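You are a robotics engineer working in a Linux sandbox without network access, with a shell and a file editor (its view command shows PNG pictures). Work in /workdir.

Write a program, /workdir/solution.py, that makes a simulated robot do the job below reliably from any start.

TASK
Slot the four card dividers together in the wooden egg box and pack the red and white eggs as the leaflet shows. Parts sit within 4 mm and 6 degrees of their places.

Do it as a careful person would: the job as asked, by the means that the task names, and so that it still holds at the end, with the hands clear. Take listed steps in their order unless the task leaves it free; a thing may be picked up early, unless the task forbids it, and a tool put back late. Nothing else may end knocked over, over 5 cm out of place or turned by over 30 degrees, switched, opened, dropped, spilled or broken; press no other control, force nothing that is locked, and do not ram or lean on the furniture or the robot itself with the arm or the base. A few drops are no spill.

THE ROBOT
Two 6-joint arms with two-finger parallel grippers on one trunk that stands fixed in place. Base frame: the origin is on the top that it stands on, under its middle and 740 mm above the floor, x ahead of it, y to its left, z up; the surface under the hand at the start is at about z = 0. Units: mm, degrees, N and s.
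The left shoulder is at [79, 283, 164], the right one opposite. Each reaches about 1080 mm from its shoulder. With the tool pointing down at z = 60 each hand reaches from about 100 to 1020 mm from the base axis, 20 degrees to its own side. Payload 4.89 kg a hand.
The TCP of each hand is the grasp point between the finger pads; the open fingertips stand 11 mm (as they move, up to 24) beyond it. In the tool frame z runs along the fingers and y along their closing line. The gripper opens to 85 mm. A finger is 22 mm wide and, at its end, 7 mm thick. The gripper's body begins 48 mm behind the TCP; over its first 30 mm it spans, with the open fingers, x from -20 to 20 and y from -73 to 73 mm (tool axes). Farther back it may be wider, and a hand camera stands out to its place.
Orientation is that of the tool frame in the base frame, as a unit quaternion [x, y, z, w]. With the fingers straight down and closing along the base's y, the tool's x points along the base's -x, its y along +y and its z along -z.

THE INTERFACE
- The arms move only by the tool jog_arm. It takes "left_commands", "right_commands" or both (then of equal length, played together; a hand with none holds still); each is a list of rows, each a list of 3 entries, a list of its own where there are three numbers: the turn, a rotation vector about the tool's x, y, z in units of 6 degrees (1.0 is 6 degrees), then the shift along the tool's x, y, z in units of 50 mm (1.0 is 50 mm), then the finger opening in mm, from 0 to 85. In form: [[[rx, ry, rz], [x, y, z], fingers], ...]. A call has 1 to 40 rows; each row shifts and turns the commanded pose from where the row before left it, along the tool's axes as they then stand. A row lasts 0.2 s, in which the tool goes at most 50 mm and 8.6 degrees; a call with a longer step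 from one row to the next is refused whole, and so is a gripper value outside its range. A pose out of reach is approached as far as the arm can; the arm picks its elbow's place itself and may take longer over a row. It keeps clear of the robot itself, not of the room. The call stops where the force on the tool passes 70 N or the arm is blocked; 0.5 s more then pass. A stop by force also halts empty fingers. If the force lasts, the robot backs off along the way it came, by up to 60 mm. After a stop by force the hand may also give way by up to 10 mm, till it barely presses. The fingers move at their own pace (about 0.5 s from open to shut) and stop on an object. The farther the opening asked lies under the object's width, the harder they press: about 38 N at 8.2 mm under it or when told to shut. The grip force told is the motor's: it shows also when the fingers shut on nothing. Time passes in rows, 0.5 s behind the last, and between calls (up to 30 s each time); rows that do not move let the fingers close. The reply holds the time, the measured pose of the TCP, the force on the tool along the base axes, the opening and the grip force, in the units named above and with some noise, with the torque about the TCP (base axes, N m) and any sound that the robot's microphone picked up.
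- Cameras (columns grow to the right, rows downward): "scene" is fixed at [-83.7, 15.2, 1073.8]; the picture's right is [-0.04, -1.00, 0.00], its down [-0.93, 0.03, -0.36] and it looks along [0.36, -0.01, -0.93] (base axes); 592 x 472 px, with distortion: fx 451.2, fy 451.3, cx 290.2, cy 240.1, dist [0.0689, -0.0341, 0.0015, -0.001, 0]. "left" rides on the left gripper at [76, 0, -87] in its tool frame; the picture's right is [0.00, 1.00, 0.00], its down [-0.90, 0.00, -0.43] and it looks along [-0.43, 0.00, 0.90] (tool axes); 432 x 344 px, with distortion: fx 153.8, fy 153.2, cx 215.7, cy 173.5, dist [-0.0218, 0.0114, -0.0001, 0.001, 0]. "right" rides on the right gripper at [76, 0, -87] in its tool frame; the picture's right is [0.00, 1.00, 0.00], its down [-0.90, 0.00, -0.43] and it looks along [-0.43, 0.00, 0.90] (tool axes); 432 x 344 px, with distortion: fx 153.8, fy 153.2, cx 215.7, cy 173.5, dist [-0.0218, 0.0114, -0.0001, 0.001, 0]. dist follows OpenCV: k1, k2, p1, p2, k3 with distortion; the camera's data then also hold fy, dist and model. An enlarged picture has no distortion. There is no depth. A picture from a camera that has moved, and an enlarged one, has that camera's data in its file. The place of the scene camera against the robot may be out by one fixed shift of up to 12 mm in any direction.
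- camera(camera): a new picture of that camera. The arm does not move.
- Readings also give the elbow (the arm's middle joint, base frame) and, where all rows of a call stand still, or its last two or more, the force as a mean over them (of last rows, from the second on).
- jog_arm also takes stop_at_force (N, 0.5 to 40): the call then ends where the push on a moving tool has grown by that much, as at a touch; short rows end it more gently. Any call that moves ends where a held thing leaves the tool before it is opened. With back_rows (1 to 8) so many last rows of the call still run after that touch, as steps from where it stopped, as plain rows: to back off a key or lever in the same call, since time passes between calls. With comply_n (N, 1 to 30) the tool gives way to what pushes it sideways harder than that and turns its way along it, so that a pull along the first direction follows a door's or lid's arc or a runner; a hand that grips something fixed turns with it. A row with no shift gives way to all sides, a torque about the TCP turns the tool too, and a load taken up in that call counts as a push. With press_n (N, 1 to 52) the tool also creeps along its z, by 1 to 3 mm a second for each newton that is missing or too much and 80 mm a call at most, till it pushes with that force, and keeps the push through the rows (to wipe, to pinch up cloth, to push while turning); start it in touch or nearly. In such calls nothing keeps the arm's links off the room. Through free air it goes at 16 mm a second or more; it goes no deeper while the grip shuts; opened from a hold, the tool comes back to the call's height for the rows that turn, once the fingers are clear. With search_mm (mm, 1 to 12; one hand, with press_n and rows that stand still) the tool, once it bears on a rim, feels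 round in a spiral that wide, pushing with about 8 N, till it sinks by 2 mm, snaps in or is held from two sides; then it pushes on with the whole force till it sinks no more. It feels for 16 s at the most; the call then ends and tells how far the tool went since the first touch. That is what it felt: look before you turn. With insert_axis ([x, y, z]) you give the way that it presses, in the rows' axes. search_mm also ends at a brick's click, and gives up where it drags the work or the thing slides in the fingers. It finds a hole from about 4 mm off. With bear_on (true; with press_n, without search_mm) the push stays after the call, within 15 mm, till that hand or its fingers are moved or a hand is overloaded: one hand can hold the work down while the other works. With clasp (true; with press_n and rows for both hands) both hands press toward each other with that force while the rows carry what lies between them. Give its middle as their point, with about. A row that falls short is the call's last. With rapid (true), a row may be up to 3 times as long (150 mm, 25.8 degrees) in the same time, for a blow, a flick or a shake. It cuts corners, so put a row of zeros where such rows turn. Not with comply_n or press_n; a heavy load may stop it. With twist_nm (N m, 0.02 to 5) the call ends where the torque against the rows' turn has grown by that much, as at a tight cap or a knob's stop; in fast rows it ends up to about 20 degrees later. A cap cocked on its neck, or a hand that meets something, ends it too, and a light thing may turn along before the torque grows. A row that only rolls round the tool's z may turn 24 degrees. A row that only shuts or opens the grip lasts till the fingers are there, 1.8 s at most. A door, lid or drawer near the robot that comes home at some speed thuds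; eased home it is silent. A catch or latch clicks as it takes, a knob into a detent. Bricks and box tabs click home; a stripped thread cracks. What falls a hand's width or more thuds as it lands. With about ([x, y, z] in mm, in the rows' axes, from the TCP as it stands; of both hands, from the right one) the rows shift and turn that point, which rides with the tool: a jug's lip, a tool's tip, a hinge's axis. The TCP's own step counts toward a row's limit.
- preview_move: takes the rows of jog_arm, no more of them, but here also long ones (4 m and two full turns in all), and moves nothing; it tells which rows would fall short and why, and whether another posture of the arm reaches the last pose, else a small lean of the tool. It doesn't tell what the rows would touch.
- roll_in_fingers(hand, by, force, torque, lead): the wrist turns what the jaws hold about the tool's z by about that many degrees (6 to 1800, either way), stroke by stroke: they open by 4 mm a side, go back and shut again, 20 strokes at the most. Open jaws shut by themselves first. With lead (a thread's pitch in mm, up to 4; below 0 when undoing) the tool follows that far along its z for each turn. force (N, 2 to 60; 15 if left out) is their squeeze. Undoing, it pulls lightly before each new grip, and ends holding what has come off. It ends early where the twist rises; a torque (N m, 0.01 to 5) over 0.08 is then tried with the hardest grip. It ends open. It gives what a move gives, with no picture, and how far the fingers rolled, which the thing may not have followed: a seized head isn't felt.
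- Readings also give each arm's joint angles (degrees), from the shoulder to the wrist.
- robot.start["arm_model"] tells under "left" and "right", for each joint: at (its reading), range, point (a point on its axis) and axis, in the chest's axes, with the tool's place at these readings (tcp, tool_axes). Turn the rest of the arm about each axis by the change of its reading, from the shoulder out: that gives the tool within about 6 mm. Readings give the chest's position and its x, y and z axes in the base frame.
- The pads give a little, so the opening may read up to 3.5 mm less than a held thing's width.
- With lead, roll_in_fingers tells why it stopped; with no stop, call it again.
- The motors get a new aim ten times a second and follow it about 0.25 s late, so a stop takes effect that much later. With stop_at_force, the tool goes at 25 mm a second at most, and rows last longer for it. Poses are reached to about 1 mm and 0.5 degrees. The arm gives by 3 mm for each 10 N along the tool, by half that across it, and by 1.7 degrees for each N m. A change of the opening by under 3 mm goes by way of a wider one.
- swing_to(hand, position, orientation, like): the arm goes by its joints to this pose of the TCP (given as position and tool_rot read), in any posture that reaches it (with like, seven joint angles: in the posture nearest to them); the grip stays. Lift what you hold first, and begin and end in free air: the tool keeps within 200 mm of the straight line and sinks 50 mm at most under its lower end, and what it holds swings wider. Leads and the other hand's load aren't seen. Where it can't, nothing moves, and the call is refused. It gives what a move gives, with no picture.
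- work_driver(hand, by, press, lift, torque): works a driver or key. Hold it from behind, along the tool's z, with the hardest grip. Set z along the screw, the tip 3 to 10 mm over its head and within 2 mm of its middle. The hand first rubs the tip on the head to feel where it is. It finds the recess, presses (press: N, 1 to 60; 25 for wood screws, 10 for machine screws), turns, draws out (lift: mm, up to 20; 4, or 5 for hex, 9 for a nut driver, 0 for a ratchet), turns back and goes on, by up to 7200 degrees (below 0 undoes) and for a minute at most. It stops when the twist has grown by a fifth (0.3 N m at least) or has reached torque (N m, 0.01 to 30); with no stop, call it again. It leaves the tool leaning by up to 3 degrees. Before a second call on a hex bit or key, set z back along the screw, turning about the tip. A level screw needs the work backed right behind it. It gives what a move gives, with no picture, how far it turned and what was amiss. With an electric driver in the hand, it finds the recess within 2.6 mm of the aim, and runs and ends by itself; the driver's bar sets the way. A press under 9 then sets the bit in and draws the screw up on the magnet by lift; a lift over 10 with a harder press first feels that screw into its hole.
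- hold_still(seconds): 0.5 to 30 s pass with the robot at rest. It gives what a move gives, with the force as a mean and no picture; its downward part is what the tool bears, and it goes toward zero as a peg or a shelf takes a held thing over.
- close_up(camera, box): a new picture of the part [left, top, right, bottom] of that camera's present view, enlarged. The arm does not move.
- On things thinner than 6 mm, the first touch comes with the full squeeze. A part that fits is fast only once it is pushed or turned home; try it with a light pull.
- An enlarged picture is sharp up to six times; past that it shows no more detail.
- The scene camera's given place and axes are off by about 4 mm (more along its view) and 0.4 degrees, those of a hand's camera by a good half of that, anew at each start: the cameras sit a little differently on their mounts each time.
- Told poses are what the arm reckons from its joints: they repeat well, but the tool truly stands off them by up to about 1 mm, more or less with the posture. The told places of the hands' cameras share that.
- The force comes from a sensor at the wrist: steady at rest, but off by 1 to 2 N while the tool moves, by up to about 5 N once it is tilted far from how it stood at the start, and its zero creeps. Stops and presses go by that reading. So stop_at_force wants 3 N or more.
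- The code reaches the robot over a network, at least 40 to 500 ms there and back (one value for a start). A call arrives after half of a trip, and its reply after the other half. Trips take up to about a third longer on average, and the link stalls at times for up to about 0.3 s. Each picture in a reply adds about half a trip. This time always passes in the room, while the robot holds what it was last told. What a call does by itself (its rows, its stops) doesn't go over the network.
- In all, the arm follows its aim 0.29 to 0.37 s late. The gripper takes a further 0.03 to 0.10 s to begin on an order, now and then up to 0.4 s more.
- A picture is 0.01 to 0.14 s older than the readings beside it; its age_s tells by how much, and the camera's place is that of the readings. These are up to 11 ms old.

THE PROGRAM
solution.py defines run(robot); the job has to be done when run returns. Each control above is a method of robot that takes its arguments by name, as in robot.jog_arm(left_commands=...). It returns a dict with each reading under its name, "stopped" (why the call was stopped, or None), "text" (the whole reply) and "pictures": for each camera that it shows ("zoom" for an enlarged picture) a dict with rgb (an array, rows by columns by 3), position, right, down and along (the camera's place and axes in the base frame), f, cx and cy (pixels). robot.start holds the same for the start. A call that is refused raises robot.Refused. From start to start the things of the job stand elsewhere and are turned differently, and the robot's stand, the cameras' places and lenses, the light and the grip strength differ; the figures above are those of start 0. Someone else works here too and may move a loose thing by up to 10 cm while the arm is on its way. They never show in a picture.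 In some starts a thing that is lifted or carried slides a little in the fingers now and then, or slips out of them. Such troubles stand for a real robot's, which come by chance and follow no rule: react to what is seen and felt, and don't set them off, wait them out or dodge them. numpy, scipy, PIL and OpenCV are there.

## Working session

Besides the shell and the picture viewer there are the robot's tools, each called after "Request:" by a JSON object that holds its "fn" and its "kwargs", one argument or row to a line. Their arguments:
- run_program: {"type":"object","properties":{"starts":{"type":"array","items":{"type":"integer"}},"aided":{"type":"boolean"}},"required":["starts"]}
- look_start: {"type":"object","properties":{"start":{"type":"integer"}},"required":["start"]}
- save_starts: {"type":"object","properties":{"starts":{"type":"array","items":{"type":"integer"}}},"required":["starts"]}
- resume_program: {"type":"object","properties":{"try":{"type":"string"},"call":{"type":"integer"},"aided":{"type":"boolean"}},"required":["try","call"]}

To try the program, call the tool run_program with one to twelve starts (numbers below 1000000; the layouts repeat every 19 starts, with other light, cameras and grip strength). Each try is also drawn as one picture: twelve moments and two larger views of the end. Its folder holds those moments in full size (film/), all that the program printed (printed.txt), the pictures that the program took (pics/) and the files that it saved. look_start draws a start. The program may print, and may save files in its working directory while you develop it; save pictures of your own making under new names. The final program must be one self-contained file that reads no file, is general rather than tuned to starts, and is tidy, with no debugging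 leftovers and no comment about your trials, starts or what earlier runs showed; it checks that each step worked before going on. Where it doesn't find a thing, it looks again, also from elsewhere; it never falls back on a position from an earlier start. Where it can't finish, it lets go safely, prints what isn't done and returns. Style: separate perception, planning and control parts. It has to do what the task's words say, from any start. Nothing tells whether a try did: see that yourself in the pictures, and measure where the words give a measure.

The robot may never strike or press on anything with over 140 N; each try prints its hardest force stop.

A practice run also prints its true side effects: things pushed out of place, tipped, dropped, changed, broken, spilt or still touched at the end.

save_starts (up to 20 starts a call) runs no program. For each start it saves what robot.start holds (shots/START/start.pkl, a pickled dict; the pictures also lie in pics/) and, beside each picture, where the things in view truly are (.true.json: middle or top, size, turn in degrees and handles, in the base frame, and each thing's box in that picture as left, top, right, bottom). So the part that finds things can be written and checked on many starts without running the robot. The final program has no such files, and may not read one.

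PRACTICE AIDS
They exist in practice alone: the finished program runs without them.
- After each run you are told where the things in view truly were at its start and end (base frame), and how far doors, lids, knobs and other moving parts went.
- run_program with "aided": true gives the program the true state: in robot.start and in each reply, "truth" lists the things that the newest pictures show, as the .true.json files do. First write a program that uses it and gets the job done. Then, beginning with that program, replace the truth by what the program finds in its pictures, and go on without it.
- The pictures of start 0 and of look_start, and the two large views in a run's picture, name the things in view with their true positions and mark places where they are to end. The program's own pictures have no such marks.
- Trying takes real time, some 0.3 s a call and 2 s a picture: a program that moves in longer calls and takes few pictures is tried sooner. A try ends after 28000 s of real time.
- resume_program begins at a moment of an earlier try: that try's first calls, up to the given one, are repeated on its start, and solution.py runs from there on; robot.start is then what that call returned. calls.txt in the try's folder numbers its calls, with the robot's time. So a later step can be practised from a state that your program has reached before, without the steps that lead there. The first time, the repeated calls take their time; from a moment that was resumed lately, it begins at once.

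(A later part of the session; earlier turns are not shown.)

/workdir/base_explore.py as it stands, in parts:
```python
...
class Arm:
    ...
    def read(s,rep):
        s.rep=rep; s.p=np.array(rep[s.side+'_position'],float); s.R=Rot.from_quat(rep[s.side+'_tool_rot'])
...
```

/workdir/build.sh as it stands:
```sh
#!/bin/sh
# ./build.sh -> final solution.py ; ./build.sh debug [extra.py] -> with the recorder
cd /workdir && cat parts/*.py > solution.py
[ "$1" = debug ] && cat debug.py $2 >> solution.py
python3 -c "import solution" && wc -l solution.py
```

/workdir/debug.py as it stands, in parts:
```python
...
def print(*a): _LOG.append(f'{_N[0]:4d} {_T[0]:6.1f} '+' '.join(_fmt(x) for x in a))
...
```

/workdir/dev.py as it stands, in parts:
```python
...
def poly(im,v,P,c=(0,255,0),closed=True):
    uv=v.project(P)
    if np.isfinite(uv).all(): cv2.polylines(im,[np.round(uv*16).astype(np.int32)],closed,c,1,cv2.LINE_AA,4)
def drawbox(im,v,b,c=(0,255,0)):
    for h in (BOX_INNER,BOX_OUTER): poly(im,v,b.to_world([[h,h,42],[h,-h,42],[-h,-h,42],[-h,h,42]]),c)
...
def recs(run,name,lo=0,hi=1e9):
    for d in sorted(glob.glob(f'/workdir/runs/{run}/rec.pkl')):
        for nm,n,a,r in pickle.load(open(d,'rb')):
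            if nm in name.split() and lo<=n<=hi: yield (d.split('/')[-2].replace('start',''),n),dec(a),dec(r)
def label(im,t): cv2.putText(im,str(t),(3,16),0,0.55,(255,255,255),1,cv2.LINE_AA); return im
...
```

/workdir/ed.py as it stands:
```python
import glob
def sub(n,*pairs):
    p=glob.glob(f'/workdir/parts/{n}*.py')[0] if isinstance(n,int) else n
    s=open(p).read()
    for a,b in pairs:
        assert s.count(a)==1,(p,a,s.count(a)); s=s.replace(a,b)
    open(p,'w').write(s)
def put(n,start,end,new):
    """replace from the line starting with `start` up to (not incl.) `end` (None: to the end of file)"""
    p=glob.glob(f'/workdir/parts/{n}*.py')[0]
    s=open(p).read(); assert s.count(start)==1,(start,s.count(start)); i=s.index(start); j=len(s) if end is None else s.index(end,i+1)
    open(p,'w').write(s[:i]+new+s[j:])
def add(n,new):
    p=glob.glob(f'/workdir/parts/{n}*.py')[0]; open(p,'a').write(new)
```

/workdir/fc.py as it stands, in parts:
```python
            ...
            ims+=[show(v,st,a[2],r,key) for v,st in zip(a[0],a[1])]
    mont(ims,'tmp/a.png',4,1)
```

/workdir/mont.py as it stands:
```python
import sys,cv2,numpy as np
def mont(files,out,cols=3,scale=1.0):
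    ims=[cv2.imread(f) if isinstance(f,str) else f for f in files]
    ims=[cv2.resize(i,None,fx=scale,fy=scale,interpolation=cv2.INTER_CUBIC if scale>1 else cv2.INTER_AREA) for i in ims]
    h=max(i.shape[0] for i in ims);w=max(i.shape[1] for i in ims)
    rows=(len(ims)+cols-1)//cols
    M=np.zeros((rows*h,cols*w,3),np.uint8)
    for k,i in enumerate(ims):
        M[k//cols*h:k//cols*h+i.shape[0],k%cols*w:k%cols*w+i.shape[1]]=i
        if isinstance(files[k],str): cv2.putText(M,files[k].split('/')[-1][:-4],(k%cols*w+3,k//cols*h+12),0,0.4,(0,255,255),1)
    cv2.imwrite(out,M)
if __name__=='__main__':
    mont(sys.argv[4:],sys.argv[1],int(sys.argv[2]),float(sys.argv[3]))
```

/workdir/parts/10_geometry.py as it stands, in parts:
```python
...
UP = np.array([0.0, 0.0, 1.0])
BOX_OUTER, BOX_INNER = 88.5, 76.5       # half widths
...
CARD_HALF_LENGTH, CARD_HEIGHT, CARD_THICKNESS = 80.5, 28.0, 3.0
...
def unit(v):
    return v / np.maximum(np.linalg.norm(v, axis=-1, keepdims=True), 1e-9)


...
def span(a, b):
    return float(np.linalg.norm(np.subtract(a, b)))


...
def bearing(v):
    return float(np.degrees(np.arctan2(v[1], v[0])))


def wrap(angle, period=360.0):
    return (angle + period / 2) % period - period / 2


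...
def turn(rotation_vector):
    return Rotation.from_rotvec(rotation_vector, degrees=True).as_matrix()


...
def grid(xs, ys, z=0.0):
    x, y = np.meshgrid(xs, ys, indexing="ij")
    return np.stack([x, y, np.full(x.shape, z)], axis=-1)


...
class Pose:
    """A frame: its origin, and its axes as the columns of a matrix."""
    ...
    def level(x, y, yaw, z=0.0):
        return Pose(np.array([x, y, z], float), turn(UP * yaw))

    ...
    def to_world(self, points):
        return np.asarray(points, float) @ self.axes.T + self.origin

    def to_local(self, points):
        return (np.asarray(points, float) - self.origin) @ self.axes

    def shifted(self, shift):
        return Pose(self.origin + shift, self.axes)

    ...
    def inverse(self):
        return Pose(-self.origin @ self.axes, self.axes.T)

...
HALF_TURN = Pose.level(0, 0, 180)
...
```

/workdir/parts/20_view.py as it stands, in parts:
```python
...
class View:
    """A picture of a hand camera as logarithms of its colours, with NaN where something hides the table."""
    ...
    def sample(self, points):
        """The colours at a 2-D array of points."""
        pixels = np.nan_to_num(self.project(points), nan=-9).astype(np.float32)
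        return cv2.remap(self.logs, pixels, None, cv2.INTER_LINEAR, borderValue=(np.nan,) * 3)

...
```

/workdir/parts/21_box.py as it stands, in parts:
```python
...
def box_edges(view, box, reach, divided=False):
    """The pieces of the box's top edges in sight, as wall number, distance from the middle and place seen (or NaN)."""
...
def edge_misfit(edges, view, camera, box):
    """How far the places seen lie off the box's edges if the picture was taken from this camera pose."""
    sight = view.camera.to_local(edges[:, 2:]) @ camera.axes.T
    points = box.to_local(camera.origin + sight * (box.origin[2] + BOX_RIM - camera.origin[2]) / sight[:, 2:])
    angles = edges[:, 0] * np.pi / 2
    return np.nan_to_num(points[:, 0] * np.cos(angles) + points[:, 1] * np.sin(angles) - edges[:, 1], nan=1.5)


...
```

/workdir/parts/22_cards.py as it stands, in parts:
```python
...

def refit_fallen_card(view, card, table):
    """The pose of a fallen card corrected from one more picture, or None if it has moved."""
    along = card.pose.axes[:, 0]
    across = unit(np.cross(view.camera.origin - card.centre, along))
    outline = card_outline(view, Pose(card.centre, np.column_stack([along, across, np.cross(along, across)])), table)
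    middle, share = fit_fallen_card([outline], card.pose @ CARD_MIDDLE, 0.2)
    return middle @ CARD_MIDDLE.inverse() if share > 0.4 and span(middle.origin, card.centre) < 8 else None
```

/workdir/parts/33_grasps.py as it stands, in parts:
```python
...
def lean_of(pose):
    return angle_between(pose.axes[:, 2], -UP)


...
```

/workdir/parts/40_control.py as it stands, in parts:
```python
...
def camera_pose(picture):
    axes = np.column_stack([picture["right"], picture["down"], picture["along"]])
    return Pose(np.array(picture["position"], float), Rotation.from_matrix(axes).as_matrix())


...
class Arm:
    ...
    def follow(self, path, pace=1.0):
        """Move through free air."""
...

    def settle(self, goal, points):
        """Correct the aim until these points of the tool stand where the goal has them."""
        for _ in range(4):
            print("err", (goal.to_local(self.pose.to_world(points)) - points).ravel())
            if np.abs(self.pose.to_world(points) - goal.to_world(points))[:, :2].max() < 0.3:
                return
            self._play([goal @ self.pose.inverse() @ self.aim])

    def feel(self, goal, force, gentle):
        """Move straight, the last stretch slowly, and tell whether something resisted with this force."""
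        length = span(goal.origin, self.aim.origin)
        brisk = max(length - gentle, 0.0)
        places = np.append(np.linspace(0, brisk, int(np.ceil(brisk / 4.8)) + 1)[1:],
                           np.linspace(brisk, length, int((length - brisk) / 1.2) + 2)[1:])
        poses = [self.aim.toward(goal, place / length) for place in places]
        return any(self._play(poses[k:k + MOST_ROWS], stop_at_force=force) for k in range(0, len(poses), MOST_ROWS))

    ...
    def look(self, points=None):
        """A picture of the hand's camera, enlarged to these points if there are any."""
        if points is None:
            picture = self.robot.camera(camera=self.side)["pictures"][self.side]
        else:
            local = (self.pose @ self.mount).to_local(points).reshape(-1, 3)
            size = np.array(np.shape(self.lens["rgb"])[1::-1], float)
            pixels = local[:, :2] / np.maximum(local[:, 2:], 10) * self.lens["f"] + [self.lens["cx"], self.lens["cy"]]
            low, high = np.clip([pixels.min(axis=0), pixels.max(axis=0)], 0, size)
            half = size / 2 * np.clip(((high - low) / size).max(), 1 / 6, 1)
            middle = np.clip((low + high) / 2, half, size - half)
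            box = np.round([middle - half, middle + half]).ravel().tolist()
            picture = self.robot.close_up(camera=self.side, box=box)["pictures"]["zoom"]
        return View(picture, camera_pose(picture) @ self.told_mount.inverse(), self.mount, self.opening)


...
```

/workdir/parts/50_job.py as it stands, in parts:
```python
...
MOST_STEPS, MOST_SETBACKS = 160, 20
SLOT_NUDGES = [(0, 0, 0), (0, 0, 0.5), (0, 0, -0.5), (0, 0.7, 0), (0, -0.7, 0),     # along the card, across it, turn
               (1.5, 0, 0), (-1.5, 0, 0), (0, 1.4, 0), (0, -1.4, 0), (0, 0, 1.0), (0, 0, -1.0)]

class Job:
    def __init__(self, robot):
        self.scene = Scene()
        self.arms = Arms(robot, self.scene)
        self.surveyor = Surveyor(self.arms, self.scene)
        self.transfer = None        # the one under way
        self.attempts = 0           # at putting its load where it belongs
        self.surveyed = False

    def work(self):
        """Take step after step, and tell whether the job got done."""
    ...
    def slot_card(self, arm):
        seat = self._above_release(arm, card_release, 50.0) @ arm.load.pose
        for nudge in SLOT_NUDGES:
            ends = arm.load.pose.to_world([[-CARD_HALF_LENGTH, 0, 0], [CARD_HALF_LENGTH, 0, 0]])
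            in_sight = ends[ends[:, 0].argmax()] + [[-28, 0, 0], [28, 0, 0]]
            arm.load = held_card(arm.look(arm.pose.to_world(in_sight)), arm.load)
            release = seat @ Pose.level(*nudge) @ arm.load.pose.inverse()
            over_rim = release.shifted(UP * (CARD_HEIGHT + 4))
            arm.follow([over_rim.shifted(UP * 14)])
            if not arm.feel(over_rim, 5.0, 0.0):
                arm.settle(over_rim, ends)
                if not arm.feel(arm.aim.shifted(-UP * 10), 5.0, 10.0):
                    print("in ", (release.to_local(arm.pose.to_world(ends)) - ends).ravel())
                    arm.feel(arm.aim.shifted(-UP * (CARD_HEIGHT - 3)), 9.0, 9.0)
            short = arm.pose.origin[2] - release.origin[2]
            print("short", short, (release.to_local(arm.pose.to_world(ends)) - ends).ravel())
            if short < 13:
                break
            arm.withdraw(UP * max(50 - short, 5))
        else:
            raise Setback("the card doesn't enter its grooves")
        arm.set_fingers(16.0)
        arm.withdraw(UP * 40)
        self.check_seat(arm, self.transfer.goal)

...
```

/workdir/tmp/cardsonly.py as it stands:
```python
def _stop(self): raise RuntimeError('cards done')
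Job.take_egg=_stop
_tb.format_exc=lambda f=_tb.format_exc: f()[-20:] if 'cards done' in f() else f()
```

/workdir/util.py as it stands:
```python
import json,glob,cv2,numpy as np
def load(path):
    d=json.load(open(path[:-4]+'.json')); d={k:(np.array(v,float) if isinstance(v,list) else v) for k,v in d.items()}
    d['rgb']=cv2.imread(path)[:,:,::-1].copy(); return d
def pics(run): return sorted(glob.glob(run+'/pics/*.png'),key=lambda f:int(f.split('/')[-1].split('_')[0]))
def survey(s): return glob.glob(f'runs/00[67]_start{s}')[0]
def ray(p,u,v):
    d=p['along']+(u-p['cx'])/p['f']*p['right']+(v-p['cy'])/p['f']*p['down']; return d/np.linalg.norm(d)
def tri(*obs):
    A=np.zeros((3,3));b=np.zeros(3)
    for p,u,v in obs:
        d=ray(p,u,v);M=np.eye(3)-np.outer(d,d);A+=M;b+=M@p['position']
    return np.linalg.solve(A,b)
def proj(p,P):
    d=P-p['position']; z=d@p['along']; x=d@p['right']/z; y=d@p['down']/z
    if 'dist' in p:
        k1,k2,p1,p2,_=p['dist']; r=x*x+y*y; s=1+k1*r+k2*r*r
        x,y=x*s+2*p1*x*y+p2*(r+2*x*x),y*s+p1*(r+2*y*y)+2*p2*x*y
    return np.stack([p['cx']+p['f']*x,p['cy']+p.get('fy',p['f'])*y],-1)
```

```bash
cd /workdir && for r in 5 3 26; do echo == $r; grep -E "fit_mount|held_card|slot_card|next_card" runs/015_start$r/log.txt | sed 's/  */ /g' | awk '/held_card/{c++; if(c>2)next} /slot_card/{c=0;next} {print}' | cut -c1-170; done; cat > t1.py <<'EOF'
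from dev import *
ims=[]
for run in sorted(glob.glob('runs/015*')):
  box=None; first=True
  for key,a,r in recs(run[5:],'held_card fit_box'):
    if not isinstance(a[1],Card): box=r or box; first=True; continue
    if not first: continue
    first=False; v=a[0]; e=box_edges(v,box,2.0); e=e[np.isfinite(e[:,2])]; m=edge_misfit(e,v,v.camera,box)
    w=int(round(wrap(bearing(v.tool.axes[:,0])-box.yaw)/90))%4
    print(key,'lean %.0f'%lean_of(v.tool),[np.round(m[(e[:,0]==w)&(e[:,1]==k)],2).tolist() for k in (BOX_INNER,BOX_OUTER)], 'z %.1f'%box.origin[2])
    if key[0]=='015_5':
        im=v.raw; p=v.tool@r.pose; drawbox(im,v,box)
        for z in (0,-26.5): poly(im,v,p.to_world([[60,-1.5,z],[80.5,-1.5,z],[80.5,1.5,z],[60,1.5,z]]*np.array([np.sign(r.pose.axes[0,0]),1,1])),(0,0,255))
        ims.append(cv2.resize(label(im,key),(470,374)))
cv2.imwrite('tmp/a.png',np.hstack(ims[:4]))
EOF
timeout 550 python3 t1.py
```

```text
== 5
 27 43.0 fit_mount <[ 74.8 -0.3 -87.1] y89.9 l154> => (<[ 74.4 -1.8 -86.6] y89.8 l155>, <[393.4 -88.4 0. ] y-3.6>, 0.45)
 44 70.0 fit_mount <[ 75.9 -0.1 -87.2] y90.0 l155> => (<[ 74.8 -0.2 -88. ] y90.0 l155>, <[392.5 -88.3 -0. ] y-3.5>, 0.35)
 80 99.7 next_card_transfer => left card<[323.2 125. 36. ] y85.4>U g<[323.2 125. 46.5] y-94.6> o20 -> <[ 0. 26. 42.] y0.0> c18
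 94 123.1 held_card card<[-0.1 0.3 10.7] y179.7>U => card<[-1.5 -0.6 10.7] y180.0>U
 107 144.0 next_card_transfer => left card<[239. 131.7 36. ] y85.4>U g<[239. 131.7 46.5] y85.4> o20 -> <[ 0. -26. 42.] y0.0> c19
 119 163.3 held_card card<[ 0.6 0. 11.7] y0.0>U => card<[-0.3 -0.5 11.7] y0.0>U
 128 176.8 held_card card<[-0.3 -0.5 11.7] y0.0>U => card<[-0.3 -0.5 11.7] y0.0>U
 172 245.3 next_card_transfer => left card<[365.2 121.6 36. ] y85.4>D g<[365.2 121.6 46.5] y-94.6> o20 -> <[-26. 0. 42.] y90.0> c14
 184 268.2 held_card card<[-0. -0.2 10.7] y179.9>D => card<[-1.5 -0.5 10.7] y180.0>D
 193 281.4 held_card card<[-1.5 -0.5 10.7] y180.0>D => card<[-1.6 -0.5 10.7] y180.0>D
 230 339.7 next_card_transfer => left card<[281.1 128.2 36. ] y85.5>D g<[281.1 128.2 46.5] y-94.5> o20 -> <[26. -0. 42.] y90.0> c15
 242 357.4 held_card card<[ 0.3 -0.2 10.9] y180.0>D => card<[-1.3 -0.5 10.9] y180.0>D
 251 370.9 held_card card<[-1.3 -0.5 10.9] y180.0>D => card<[-1.3 -0.5 10.9] y180.0>D
== 3
 27 34.5 fit_mount <[ 75.2 -0.5 -87.2] y90.0 l154> => (<[ 75.5 -0.7 -86.6] y90.0 l155>, <[339.1 11.4 0. ] y-3.4>, 0.29)
 44 56.1 fit_mount <[ 75.8 0.7 -87.1] y90.0 l154> => (<[ 75.6 1.5 -90.8] y90.0 l154>, <[339.2 12.3 -0.3] y-3.6>, 0.32)
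 74 72.6 next_card_transfer => left card<[318.8 217.6 36. ] y93.3>U g<[318.8 217.6 46.5] y-86.7> o20 -> <[ 0. 26. 42.] y0.0> c18
 86 90.4 held_card card<[-0.1 -0. 10.7] y179.9>U => card<[-1.5 -0.7 10.7] y-180.0>U
 101 111.1 next_card_transfer => left card<[234.5 212.5 36. ] y93.4>U g<[234.5 212.5 46.5] y-86.6> o20 -> <[ 0. -26. 42.] y0.0> c18
 113 127.8 held_card card<[ 0.1 -0.1 10.9] y-179.9>U => card<[-1.2 -0.7 10.9] y180.0>U
 122 141.9 next_card_transfer => left card<[276.7 215.2 36. ] y93.4>D g<[276.7 215.2 46.5] y-86.6> o20 -> <[-26. 0. 42.] y90.0> c13
 134 157.7 held_card card<[-0.1 -0.1 11. ] y-179.8>D => card<[-1.6 -0.7 11. ] y180.0>D
 143 168.3 held_card card<[-1.6 -0.7 11. ] y180.0>D => card<[-1.6 -0.7 11. ] y180.0>D
 156 185.7 next_card_transfer => left card<[360.9 220. 36. ] y93.3>D g<[360.9 220. 46.5] y-86.7> o20 -> <[26. -0. 42.] y90.0> c13
 168 199.8 held_card card<[ 0.1 -0.1 11.1] y-179.7>D => card<[-1.2 -0.7 11.1] y-180.0>D
 173 206.8 held_card card<[-1.2 -0.7 11.1] y-180.0>D => card<[-1.2 -0.7 11.1] y-180.0>D
== 26
 25 36.6 fit_mount <[ 74.7 0. -87.2] y90.0 l155> => (<[ 76. -2. -84.2] y90.0 l155>, <[285.3 113.1 0.1] y-87.3>, 0.24)
 42 62.7 fit_mount <[ 76.1 0.1 -87.1] y89.9 l155> => (<[ 77.5 -2.5 -87. ] y90.0 l155>, <[283.9 113.4 0. ] y-87.1>, 0.35)
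 74 86.5 next_card_transfer => left card<[320.6 339.2 36. ] y94.7>U g<[320.6 339.2 46.5] y-85.3> o20 -> <[ 0. 26. 42.] y0.0> c15
 86 106.4 held_card card<[ 0.1 -0. 11. ] y180.0>U => card<[-0.9 0. 11. ] y180.0>U
 94 118.3 held_card card<[-0.9 0. 11. ] y180.0>U => card<[-0.9 0. 11. ] y180.0>U
 116 151.7 next_card_transfer => left card<[236.4 332.2 36. ] y94.6>U g<[237.1 323.8 48.8] y-85.4 l20> o20 -> <[ 0. -26. 42.] y0.0> c52
 128 168.8 held_card card<[-4.1 -0.2 15. ] y-180.0 l20>U => card<[-4.8 -0.1 15.3] y-180.0 l20>U
 137 181.8 held_card card<[-4.8 -0.1 15.3] y-180.0 l20>U => card<[-4.8 -0.1 15.3] y-180.0 l20>U
 178 245.7 next_card_transfer => left card<[362.7 342.5 36. ] y94.6>D g<[362.7 342.5 46.5] y-85.4> o20 -> <[-26. 0. 42.] y90.0> c16
 190 263.6 held_card card<[ 0.1 0.7 10.8] y-180.0>D => card<[-0.7 0. 10.8] y-180.0>D
 199 280.0 next_card_transfer => left card<[278.6 335.9 36. ] y94.7>D g<[278.6 335.9 46.5] y-85.3> o20 -> <[26. -0. 42.] y90.0> c33
 211 299.3 held_card card<[ 0.2 0.4 10.7] y179.9>D => card<[-0.8 -0. 10.7] y180.0>D
('015_22', 91) lean 0 [[0.1, 0.12, 0.18, 0.18, 0.15, 0.15, 0.1, 0.09], [-0.17, -0.17, -0.19, -0.18, -0.11, -0.08, -0.17, -0.19]] z 0.0
('015_22', 114) lean 1 [[0.19, 0.19, 0.21, 0.24, 0.19, 0.23, 0.21, 0.19], [-0.15, -0.2, -0.1, -0.13, -0.12, -0.15, -0.16, -0.21]] z 0.5
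('015_22', 139) lean 0 [[0.11, 0.09, 0.15, 0.11, 0.13, 0.08, 0.1, 0.1], [-0.09, -0.07, -0.07, -0.06, -0.07, -0.03, -0.05, -0.09]] z 0.1
('015_22', 160) lean 0 [[0.1, 0.05, 0.12, 0.13, 0.01, 0.02, 0.02, 0.01], [-0.1, -0.05, -0.07, -0.07, -0.07, -0.07, -0.05, -0.07]] z 0.1
('015_26', 86) lean 0 [[0.04, 0.1, 0.02, 0.04, 0.05, -0.05, -0.02, -0.06, -0.03], [-0.07, -0.05, -0.09, 0.03, -0.0, 0.01, 0.01, -0.08]] z 0.4
('015_26', 128) lean 20 [[-0.23, -0.18, -0.13, -0.12, -0.15, -0.21, -0.26, -0.32], [0.03, 0.13, 0.04, 0.02, 0.03, 0.07, 0.2, 0.18]] z 0.2
('015_26', 190) lean 0 [[0.03, -0.01, 0.03, 0.02, 0.0, -0.04, 0.05, 0.1], [-0.09, -0.18, -0.14, -0.11, -0.11, -0.09, -0.11, -0.11]] z 0.1
('015_26', 211) lean 0 [[-0.02, -0.02, 0.02, -0.0, -0.01, -0.01, 0.01, 0.03, 0.02], [-0.06, -0.01, -0.11, -0.2, -0.19, -0.22, -0.21, -0.27]] z 0.3
('015_3', 86) lean 0 [[0.13, 0.13, 0.14, 0.13, 0.14, 0.12, 0.14, 0.14], [-0.13, -0.13, -0.17, -0.19, -0.13, -0.15, -0.13, -0.15]] z 0.3
('015_3', 113) lean 0 [[0.17, 0.16, 0.17, 0.21, 0.19, 0.21, 0.2, 0.19], [-0.1, -0.2, -0.05, -0.06, -0.1, -0.14, -0.14, -0.19]] z 0.6
('015_3', 134) lean 0 [[0.09, 0.07, 0.12, 0.11, 0.11, 0.08, 0.09, 0.11], [-0.09, -0.09, -0.05, -0.07, -0.03, -0.01, -0.05, -0.06]] z 0.3
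('015_3', 168) lean 0 [[-0.04, -0.11, -0.02, -0.03, -0.06, -0.1, -0.1, -0.12, -0.12], [-0.19, -0.21, -0.22, -0.24, -0.28, -0.28, -0.2, -0.22]] z 0.1
('015_33', 100) lean 0 [[-0.16, -0.16, 0.17, -0.19, -0.26, 0.15, 0.35, 0.28], [-0.02, -0.06, 0.01, 0.19, 0.23, 0.11, 0.04, 0.03]] z 0.8
('015_33', 125) lean 1 [[-0.12, -0.12, -0.01, -0.01, -0.02, -0.11, -0.09, -0.1], [-0.05, -0.06, -0.07, -0.12, -0.11, -0.11, -0.08, -0.11]] z 0.6
('015_33', 148) lean 0 [[0.05, 0.04, 0.06, 0.06, 0.06, 0.08, 0.05, 0.11], [-0.1, -0.07, -0.07, -0.06, -0.07, -0.06, -0.11, -0.06]] z 0.8
('015_33', 173) lean 0 [[0.05, 0.0, 0.07, 0.08, 0.06, 0.03, 0.04, 0.01], [-0.1, -0.08, -0.18, -0.23, -0.16, -0.16, -0.18, -0.24]] z 1.0
('015_37', 86) lean 0 [[-0.07, -0.06, -0.08, -0.06, -0.15, -0.14, -0.12, -0.14], [-0.1, -0.1, -0.12, -0.17, -0.09, -0.08, -0.06, -0.06]] z 0.4
('015_37', 111) lean 0 [[-0.06, -0.04, 0.01, 0.01, -0.0, -0.1, -0.07, -0.1], [0.02, 0.01, -0.02, 0.02, 0.02, -0.01, 0.01, -0.0]] z 0.1
('015_37', 132) lean 0 [[-0.05, -0.06, -0.03, -0.04, -0.05, -0.08, -0.05, -0.03], [-0.1, -0.08, -0.07, -0.08, -0.06, -0.05, -0.06, -0.06]] z 0.1
('015_37', 155) lean 0 [[-0.07, -0.11, -0.07, -0.05, -0.08, -0.08, -0.07, -0.11], [-0.2, -0.18, -0.2, -0.16, -0.15, -0.15, -0.15, -0.16]] z 0.6
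('015_5', 94) lean 0 [[0.08, 0.11, 0.09, 0.06, 0.06, 0.07, 0.1, 0.17], [-0.12, -0.14, -0.19, -0.16, -0.14, -0.15, -0.07, -0.05]] z 0.3
('015_5', 119) lean 0 [[-0.0, -0.02, 0.02, 0.02, 0.0, -0.01, -0.03, -0.04], [-0.03, -0.02, -0.01, 0.01, 0.01, -0.02, 0.01, 0.01]] z 0.5
('015_5', 184) lean 0 [[0.04, 0.01, 0.13, 0.09, 0.03, -0.04, 0.08, 0.08], [-0.07, -0.14, -0.09, -0.1, -0.06, -0.07, -0.01, -0.04]] z 0.3
('015_5', 242) lean 0 [[0.0, -0.02, 0.12, 0.06, 0.06, -0.06, -0.01, -0.02, -0.1], [-0.18, -0.11, -0.17, -0.13, -0.16, -0.16, -0.14, -0.22]] z 0.6
```

View /workdir/tmp/a.png

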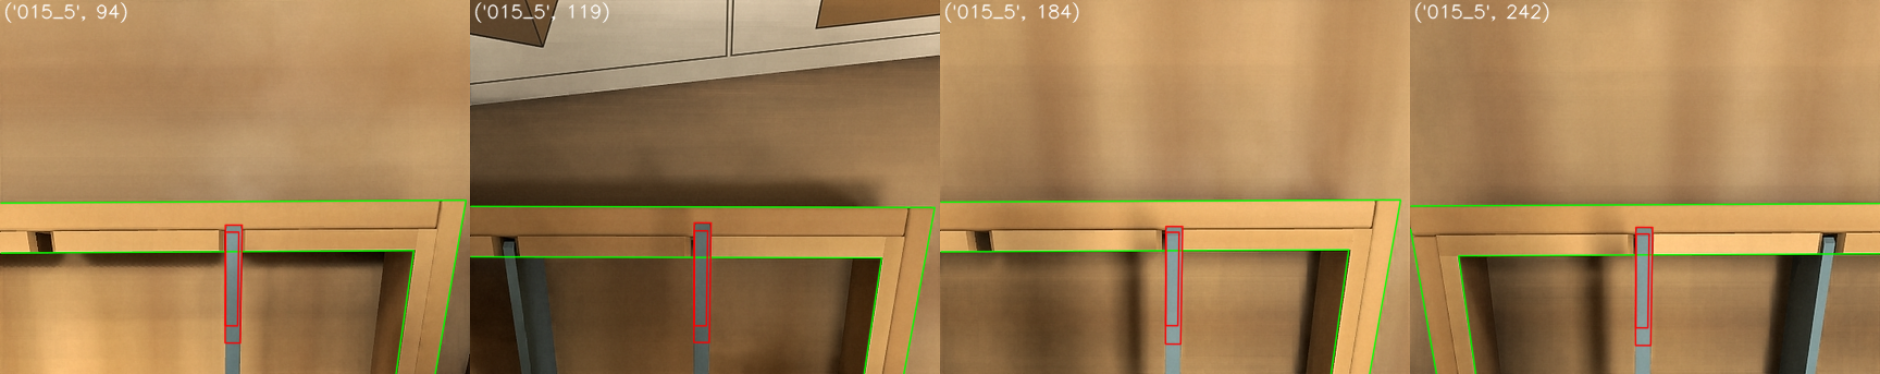

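```bash
cd /workdir && cat > t1.py <<'EOF'
from dev import *
def rect(v,fr,xs,ys,z=0):
    im=np.clip(np.nan_to_num(np.exp(v.sample(fr.to_world(grid(xs,ys,z))))-8)*1.4,0,255).astype(np.uint8)[:,:,::-1].transpose(1,0,2).copy()
    for x in np.arange(np.ceil(xs[0]),xs[-1]):
        k=int((x-xs[0])/(xs[1]-xs[0])); im[:6 if x%5 else 16,k]=(0,255,0)
        if x%5==0: cv2.putText(im,str(int(x)),(k-8,30),0,.4,(0,255,0))
    return im
rows=[]
for key,a,r in list(recs('015_start5','held_card',94,94))+list(recs('015_start5','held_card',242,242)):
    v=a[0]; p=v.tool@r.pose
    if r.pose.axes[0,0]<0: p=p@HALF_TURN
    rows.append(rect(v,p,np.arange(70,90,.05),np.arange(-7,7,.05)))
for key,a,r in list(recs('015_start5','fit_box',241,241)):
    w=int(round(wrap(bearing(v.tool.axes[:,0])-r.yaw)/90))%4
    for s in (1,-1): rows.append(rect(v,r@Pose.level(0,0,90*w),np.arange(70,90,.05),np.arange(-7,7,.05)+s*26,42))
top=np.hstack(rows); rows=[]
c=[(span(a[0].camera.origin,r.origin)/abs(unit(a[0].camera.origin-r.origin)@r.axes[:,1])**2,key,a,r) for key,a,r in recs('013*','refit_fallen_card') if r is not None]
for _,key,a,r in sorted(c,key=lambda c:c[0])[:2]:
    rows.append(cv2.resize(rect(a[0],r@Pose(np.zeros(3),turn([-90,0,0])),np.arange(-90,90,.1),np.arange(-5,33,.1)),(1600,338)))
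cv2.imwrite('tmp/a.png',np.vstack([top]+rows))
for run in sorted(glob.glob('runs/01[245]*')):
    s=[]; first=True
    for key,a,r in recs(run[5:],'held_card fit_box',0,300):
        if not isinstance(a[1],Card): first=True; continue
        if first and r is not None and abs(a[1].pose.axes[2,0])<.05: s.append(r.pose.origin[0]-a[1].pose.origin[0])
        first=False
    print(round(float(np.median(s)),1),end=' ')
EOF
timeout 550 python3 t1.py
```

```text
-0.9 1.0 -1.3 0.3 1.5 -0.7 -0.1 -1.3 -1.4 -0.9 0.7 0.6 -1.2 1.2 -0.7 0.6 -1.2 0.6 0.6 0.5 1.2 -1.0 1.3 -0.0 1.2 -0.9 -1.4 -1.3 1.1 -1.4 
```

View /workdir/tmp/a.png

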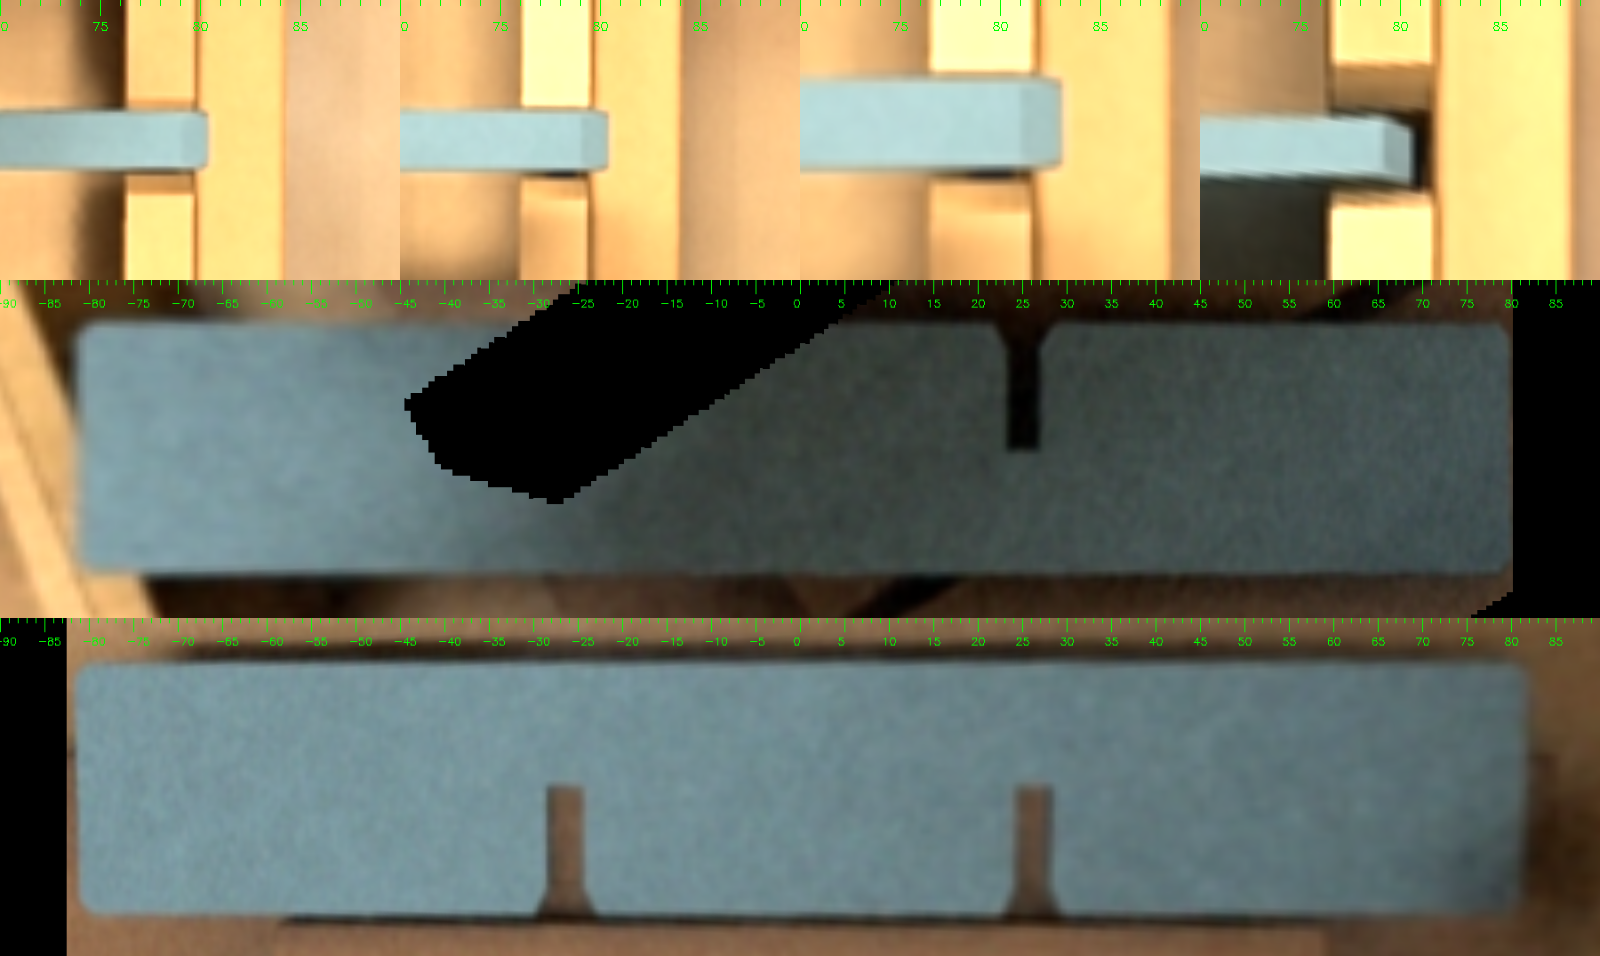

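```bash
cd /workdir && cat > t1.py <<'EOF'
from dev import *
import re
np.set_printoptions(precision=2)
for run in ('015_start5','015_start37'):
    log=open(f'runs/{run}/log.txt').read().split('\n')
    jogs={int(l.split()[0]):l for l in log if '   jog' in l}
    for key,a,r in recs(run,'fit_box fit_card',0,120):
        n=key[1]
        if n-1 in jogs:
            p=np.array(eval(re.search(r'\([^)]*\)',jogs[n-1]).group(0)))
            print(key,jogs[n-1].split()[3],'yaw %.0f z %.0f'%(a[0].tool.yaw,p[2]),a[0].tool.origin-p, a[0].tool.axes.T@(np.array(a[0].pic['position'])-p))
print(a[0].pic.keys())
EOF
timeout 550 python3 t1.py; sed -n 1,45p parts/20_view.py
```

```text
('015_5', 15) l yaw 70 z 264 [1.8  0.15 0.28] [ 75.55   1.34 -87.38]
('015_5', 18) l yaw 70 z 115 [1.6  0.25 0.12] [ 75.59   1.12 -87.21]
('015_5', 21) l yaw 160 z 114 [0.04 0.16 0.27] [ 74.81  -0.13 -87.37]
('015_5', 24) l yaw -110 z 114 [ 0.27 -1.32  0.06] [ 75.95  -1.   -87.16]
('015_5', 27) l yaw -110 z 265 [ 0.5  -1.44 -0.15] [ 75.98  -1.26 -86.95]
('015_5', 32) r yaw -80 z 265 [-0.43  0.34 -0.11] [ 75.49   0.27 -87.09]
('015_5', 35) r yaw -80 z 115 [-0.36  0.08 -0.08] [ 75.76   0.24 -87.12]
('015_5', 38) r yaw -170 z 115 [-0.14  0.46  0.11] [ 75.96   0.38 -87.31]
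('015_5', 41) r yaw 100 z 114 [ 0.06 -0.18  0.09] [ 75.71  -0.07 -87.29]
('015_5', 44) r yaw 100 z 265 [-0.13  0.13 -0.12] [ 76.05  -0.21 -87.08]
('015_5', 77) l yaw -150 z 169 [-0.29 -0.46  0.33] [ 75.28  -0.55 -87.43]
('015_5', 83) l yaw -95 z 101 [ 0.36 -0.96  0.07] [ 75.73  -0.74 -87.17]
('015_5', 93) l yaw 176 z 103 [ 0.   -0.07 -0.06] [ 74.79  -0.37 -87.04]
('015_5', 107) l yaw 180 z 124 [-0.06  0.19  0.43] [ 74.86  -0.11 -87.52]
('015_5', 110) l yaw 86 z 102 [ 1.51  0.47 -0.1 ] [ 75.38   1.17 -87.  ]
('015_5', 118) l yaw -4 z 104 [ 1.74 -0.78  0.21] [ 76.59   0.37 -87.3 ]
('015_37', 13) l yaw 70 z 265 [-1.54  1.15  0.18] [ 76.65  -0.79 -87.48]
('015_37', 16) l yaw 70 z 115 [-1.33  0.94  0.09] [ 76.53  -0.52 -87.39]
('015_37', 19) l yaw 160 z 114 [-0.16 -0.33  0.21] [ 76.14   0.69 -87.51]
('015_37', 22) l yaw -110 z 115 [1.01 1.04 0.  ] [ 74.77   0.47 -87.3 ]
('015_37', 25) l yaw -110 z 265 [1.2  0.7  0.12] [ 75.03   0.16 -87.41]
('015_37', 30) r yaw -70 z 266 [-0.28 -0.7   0.02] [ 76.29  -0.1  -87.07]
('015_37', 33) r yaw -70 z 115 [-0.69 -0.56  0.29] [ 76.02   0.25 -87.35]
('015_37', 36) r yaw -160 z 116 [-0.14 -0.04  0.11] [ 75.87  -0.58 -87.16]
('015_37', 39) r yaw 110 z 116 [ 0.42 -0.4   0.11] [ 75.21  -0.34 -87.16]
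('015_37', 42) r yaw 110 z 266 [ 0.43 -0.34  0.38] [ 75.26  -0.31 -87.43]
('015_37', 71) l yaw 150 z 170 [-0.38 -0.24  0.17] [ 76.31   0.66 -87.47]
('015_37', 77) l yaw -90 z 101 [ 0.98  1.57 -0.19] [ 74.53   0.06 -87.12]
('015_37', 85) l yaw -89 z 103 [0.91 1.3  0.09] [ 74.81   0.12 -87.39]
('015_37', 99) l yaw -105 z 125 [ 0.99  1.1  -0.06] [ 74.78   0.38 -87.25]
('015_37', 102) l yaw -90 z 101 [1.15 1.23 0.1 ] [ 74.87  -0.1  -87.4 ]
('015_37', 110) l yaw -89 z 103 [ 0.98  1.29 -0.18] [ 74.82   0.04 -87.12]
('015_37', 120) l yaw -75 z 125 [ 0.67  1.7  -0.02] [ 74.62  -0.03 -87.28]
dict_keys(['position', 'right', 'down', 'along', 'f', 'cx', 'cy', 'age_s', 'rgb'])
# =============================================================================
# Perception: pictures
# =============================================================================

WORK_X, WORK_Y = (-20.0, 720.0), (-720.0, 580.0)      # the part of the table that is searched


def brightness(logs):
    return logs.mean(axis=-1)


def coolness(logs):
    """Low on wood and cloth, middling on white and grey things, high on the cards."""
    return logs[..., 2] - logs[..., 0]


def redness(logs):
    """Near zero or below on everything but the red eggs."""
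    return 0.6 * logs[..., 0] + 0.4 * logs[..., 2] - logs[..., 1]


def seen_mean(values, axis, least=0.5):
    """The mean of the samples that were seen; NaN where too few were."""
    seen = np.isfinite(values)
    mean = np.where(seen, values, 0).sum(axis=axis) / np.maximum(seen.sum(axis=axis), 1)
    return np.where(seen.mean(axis=axis) >= least, mean, np.nan)


def peak_place(values, index):
    """The place of a peak to a fraction of a sample."""
    if not 0 < index < len(values) - 1:
        return float(index)
    before, at, after = values[index - 1:index + 2]
    return index + float(np.clip(0.5 * (after - before) / max(2 * at - before - after, 1e-9), -0.5, 0.5))


def disc(radius):
    return cv2.getStructuringElement(cv2.MORPH_ELLIPSE, (2 * int(radius) + 1,) * 2)


class View:
    """A picture of a hand camera as logarithms of its colours, with NaN where something hides the table."""

    def __init__(self, picture, tool, mount, opening):
        self.tool, self.camera = tool, tool @ mount
```

```bash
cd /workdir && python3 - <<'EOF'
from ed import *
put(40,"    def settle(","    def feel(","")
sub(40,("""        return View(picture, camera_pose(picture) @ self.told_mount.inverse(), self.mount, self.opening)
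""","""        tool = Pose(self.pose.origin, camera_pose(picture).axes @ self.told_mount.axes.T)
        return View(picture, tool, self.mount, self.opening)
"""))
put(50,"SLOT_NUDGES = ","\n\nclass Job","""SLOT_NUDGES = [(0, 0, 0), (1, 0, 0), (-1, 0, 0), (0, 0.8, 0), (0, -0.8, 0),     # along the card, across it, turn
               (0, 0, 0.7), (0, 0, -0.7), (2, 0, 0), (-2, 0, 0), (0, 1.6, 0), (0, -1.6, 0)]
""")
put(50,"            over_rim = release","            if short < 13",'''            arm.follow([release.shifted(UP * (CARD_HEIGHT + 18))])
            if not arm.feel(release.shifted(UP * (CARD_HEIGHT - 5)), 5.0, 10.0):
                arm.feel(release.shifted(-UP * 3), 9.0, 9.0)
            short = arm.pose.origin[2] - release.origin[2]
            print("short", short, seat.to_local((arm.pose @ arm.load.pose).to_world([[-80, 0, 0], [80, 0, 0]])).ravel())
''')
EOF
./build.sh debug tmp/cardsonly.py
```

```text
2598 solution.py
```

Request:
{"fn": "run_program", "kwargs": {
  "starts": [33,22,26,5,3,17]
}}

```text
start 33: the program ran to its end; ended at 225 s after 169 calls; force stops 0; side effects: none; picture: runs/016_start33/film.png
truly, at the start (base frame, mm): 
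truly, at the end (base frame, mm): 
 169  224.8 !! CRASH meError: cards done

 169  224.8 !! CRASH meError: cards done
 cpu 20 wall 293

start 22: the program ran to its end; ended at 227 s after 161 calls; force stops 0; side effects: none; picture: runs/016_start22/film.png
truly, at the start (base frame, mm): 
truly, at the end (base frame, mm): 
 161  227.0 !! CRASH meError: cards done

 161  227.0 !! CRASH meError: cards done
 cpu 18 wall 293

start 26: the program ran to its end; ended at 222 s after 149 calls; force stops 0; side effects: none; picture: runs/016_start26/film.png
truly, at the start (base frame, mm): 
truly, at the end (base frame, mm): wooden egg box middle [285.0, 113.0, 21.0], turned -87.0 degrees; card divider middle [259.0, 111.0, 28.0], turned -87.0 degrees; card divider middle [286.0, 87.0, 28.0], turned -177.0 degrees; card divider middle [311.0, 114.0, 28.0], turned -87.0 degrees; card divider middle [284.0, 139.0, 28.0], turned -177.0 degrees; red salted egg middle [445.0, -2.0, 29.0], turned -92.0 degrees; red salted egg middle [446.0, -163.0, 29.0], turned -97.0 degrees; red salted egg middle [123.0, -306.0, 29.0], turned 153.0 degrees; red salted egg middle [305.0, -9.0, 20.0], turned 4.0 degrees; red salted egg middle [524.0, -254.0, 29.0], turned -143.0 degrees; white boiled egg middle [130.0, -111.0, 29.0], turned 62.0 degrees; white boiled egg middle [382.0, -85.0, 33.0], turned 90.0 degrees; white boiled egg middle [467.0, 79.0, 29.0], turned 70.0 degrees; white boiled egg middle [245.0, -289.0, 29.0], turned -102.0 degrees; divider block middle [299.0, 338.0, 8.0], turned -85.0 degrees; egg leaflet middle [623.0, 17.0, 133.0], turned -91.0 degrees
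 149  221.7 !! CRASH meError: cards done

 149  221.7 !! CRASH meError: cards done
 cpu 14 wall 276

start 5: the program ran to its end; ended at 242 s after 162 calls; force stops 0; side effects: none; picture: runs/016_start5/film.png
truly, at the start (base frame, mm): 
truly, at the end (base frame, mm): wooden egg box middle [392.0, -88.0, 21.0], turned 177.0 degrees; card divider middle [391.0, -114.0, 28.0], turned 176.0 degrees; card divider middle [418.0, -90.0, 28.0], turned -94.0 degrees; card divider middle [394.0, -62.0, 28.0], turned 176.0 degrees; card divider middle [367.0, -87.0, 28.0], turned -93.0 degrees; red salted egg middle [552.0, -423.0, 29.0], turned -155.0 degrees; red salted egg middle [219.0, -67.0, 29.0], turned -120.0 degrees; red salted egg middle [152.0, -187.0, 29.0], turned -48.0 degrees; red salted egg middle [189.0, -290.0, 29.0], turned 88.0 degrees; red salted egg middle [388.0, -500.0, 21.0], turned -75.0 degrees; white boiled egg middle [303.0, -394.0, 26.0], turned -169.0 degrees; white boiled egg middle [461.0, -269.0, 29.0], turned -40.0 degrees; white boiled egg middle [337.0, -515.0, 21.0], turned -138.0 degrees; white boiled egg middle [457.0, -363.0, 29.0], turned -177.0 degrees; divider block middle [301.0, 127.0, 8.0], turned -94.0 degrees; egg leaflet middle [610.0, -77.0, 133.0], turned -89.0 degrees
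 162  241.6 !! CRASH meError: cards done

 162  241.6 !! CRASH meError: cards done
 cpu 17 wall 290

start 3: the program ran to its end; ended at 196 s after 157 calls; force stops 0; side effects: none; picture: runs/016_start3/film.png
truly, at the start (base frame, mm): 
truly, at the end (base frame, mm): wooden egg box middle [339.0, 12.0, 21.0], turned -4.0 degrees; card divider middle [337.0, -15.0, 28.0], turned 177.0 degrees; card divider middle [313.0, 12.0, 28.0], turned -93.0 degrees; card divider middle [340.0, 37.0, 28.0], turned 177.0 degrees; card divider middle [364.0, 9.0, 28.0], turned -94.0 degrees; red salted egg middle [147.0, 124.0, 29.0], turned -136.0 degrees; red salted egg middle [324.0, -397.0, 29.0], turned -172.0 degrees; red salted egg middle [137.0, -310.0, 29.0], turned -34.0 degrees; red salted egg middle [214.0, -150.0, 33.0], turned -14.0 degrees; red salted egg middle [126.0, -48.0, 29.0], turned -105.0 degrees; white boiled egg middle [112.0, -233.0, 29.0], turned 25.0 degrees; white boiled egg middle [452.0, -210.0, 29.0], turned -32.0 degrees; white boiled egg middle [443.0, -128.0, 29.0], turned 15.0 degrees; white boiled egg middle [401.0, -417.0, 20.0], turned 6.0 degrees; divider block middle [297.0, 217.0, 8.0], turned -87.0 degrees; egg leaflet middle [605.0, 10.0, 133.0], turned -87.0 degrees
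 157  195.5 !! CRASH meError: cards done

 157  195.5 !! CRASH meError: cards done
 cpu 16 wall 248

start 17: the program ran to its end; ended at 205 s after 156 calls; force stops 0; side effects: none; picture: runs/016_start17/film.png
truly, at the start (base frame, mm): 
truly, at the end (base frame, mm): wooden egg box middle [249.0, 7.0, 21.0], turned -1.0 degrees; card divider middle [249.0, -19.0, 28.0], turned 179.0 degrees; card divider middle [223.0, 8.0, 28.0], turned -92.0 degrees; card divider middle [250.0, 33.0, 28.0], turned 179.0 degrees; card divider middle [275.0, 7.0, 28.0], turned -92.0 degrees; red salted egg middle [400.0, 74.0, 29.0], turned 85.0 degrees; red salted egg middle [150.0, -313.0, 29.0], turned -27.0 degrees; red salted egg middle [152.0, -202.0, 29.0], turned -3.0 degrees; red salted egg middle [414.0, -44.0, 29.0], turned -84.0 degrees; red salted egg middle [337.0, -119.0, 23.0], turned -10.0 degrees; white boiled egg middle [548.0, -348.0, 29.0], turned -72.0 degrees; white boiled egg middle [370.0, -404.0, 29.0], turned -38.0 degrees; white boiled egg middle [470.0, -107.0, 29.0], turned -173.0 degrees; white boiled egg middle [452.0, -279.0, 29.0], turned 56.0 degrees; divider block middle [300.0, 236.0, 8.0], turned -88.0 degrees; pulp egg tray middle [312.0, -255.0, 8.0], turned -90.0 degrees
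 156  205.1 !! CRASH meError: cards done

 156  205.1 !! CRASH meError: cards done
 cpu 16 wall 268
```

```bash
cd /workdir; for d in runs/016_*; do echo "== $d"; grep -E " short |fit_mount" $d/log.txt | sed 's/  */ /g; s/fit_mount.*=>//' ; done
```

```text
== runs/016_start17
 25 33.0  (<[ 75.7 1.6 -89.3] y90.0 l155>, <[249.4 7.5 -0.1] y-1.5>, 0.31)
 42 56.3  (<[ 75. 0.9 -88.1] y90.1 l155>, <[249.2 7.5 0.1] y-1.5>, 0.35)
 89 101.3 short -0.29 [-79.5 -0.4 -0.3 80.5 0.2 -0.3]
 111 135.8 short -0.69 [-80. -0.3 -0.7 80. -0.2 -0.7]
 131 170.2 short -0.36 [-79.5 0.3 -0.4 80.5 -0.1 -0.4]
 151 199.2 short -0.53 [-79.6 -0.2 -0.5 80.4 -0.7 -0.5]
== runs/016_start22
 27 39.3  (<[ 77.2 0. -92.1] y89.9 l154>, <[338.6 11.9 -0. ] y-3.6>, 0.34)
 44 64.1  (<[ 74.6 -0.1 -89.5] y89.8 l154>, <[338.3 12.1 -0.2] y-3.3>, 0.32)
 94 118.2 short -0.64 [-79.9 -0.4 -0.7 80.1 -0. -0.6]
 116 154.2 short -0.41 [-79.6 -0.3 -0.2 80.4 -0. -0.6]
 136 190.5 short -0.72 [-80. 0.2 -0.6 80. -0.3 -0.8]
 156 220.8 short -0.25 [-80. -0.2 -0.1 80. -0.3 -0.4]
== runs/016_start26
 25 37.3  (<[ 76.5 -2. -84.5] y90.0 l155>, <[284.5 113.2 0.1] y-87.3>, 0.27)
 42 63.4  (<[ 76.8 -2.3 -87.2] y90.1 l155>, <[284.5 113.3 0.1] y-87.2>, 0.32)
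 84 113.6 short -0.27 [-80.2 0. -0.4 79.8 -0.3 -0.2]
 104 146.3 short -0.63 [-80.7 -0.6 -0.6 79.3 -0.4 -0.6]
 124 180.2 short -0.40 [-79.6 0.4 -0.3 80.4 0.3 -0.5]
 144 215.0 short -0.65 [-79.8 -0.2 -0.6 80.2 -0. -0.8]
== runs/016_start3
 27 35.3  (<[ 76.1 -0.1 -86.6] y90.1 l155>, <[338.8 12.1 0.1] y-3.4>, 0.28)
 44 57.6  (<[ 75.7 0.6 -91.1] y90.0 l154>, <[339.2 11.8 -0.1] y-3.6>, 0.26)
 90 100.6 short -0.47 [-80.3 -0.4 -0.4 79.7 -0.2 -0.5]
 112 133.6 short -0.81 [-79.8 -0.6 -0.7 80.2 -0.1 -0.9]
 132 162.5 short -0.54 [-80.6 -0.4 -0.5 79.4 -0.7 -0.5]
 152 189.8 short -0.67 [-80.8 -0. -0.5 79.2 -0.3 -0.8]
== runs/016_start33
 25 34.9  (<[ 74.4 -1.1 -88.4] y89.9 l155>, <[288.3 19.8 -0. ] y-86.0>, 0.44)
 42 60.1  (<[ 77.3 -1.2 -90. ] y90.0 l154>, <[288.2 19.7 -0.1] y-86.1>, 0.32)
 102 116.6 short -0.57 [-80.2 -0.3 -0.6 79.8 0.2 -0.6]
 122 151.1 short -0.68 [-80.3 -0.2 -0.7 79.7 -0.4 -0.7]
 142 182.8 short -0.45 [-79.4 -0.1 -0.3 80.6 -0.3 -0.6]
 164 218.9 short -0.63 [-80.2 -0.3 -0.6 79.8 -0.1 -0.7]
== runs/016_start5
 27 43.7  (<[ 75.4 -1.3 -86.5] y89.9 l155>, <[392.4 -88. 0. ] y-3.6>, 0.34)
 44 70.7  (<[ 74.4 -0. -88. ] y90.0 l155>, <[392.9 -88.3 -0. ] y-3.4>, 0.39)
 97 133.2 short -0.50 [-79.1 -0.5 -0.4 80.9 -0.2 -0.6]
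 117 168.1 short 3.22 [-79.9 -0.4 3.2 80.1 -0. 3.3]
 137 201.4 short -0.13 [-80.1 -0.4 -0.1 79.9 0.2 -0.1]
 157 234.8 short -0.63 [-80.3 0.5 -0.6 79.7 0.1 -0.6]
```

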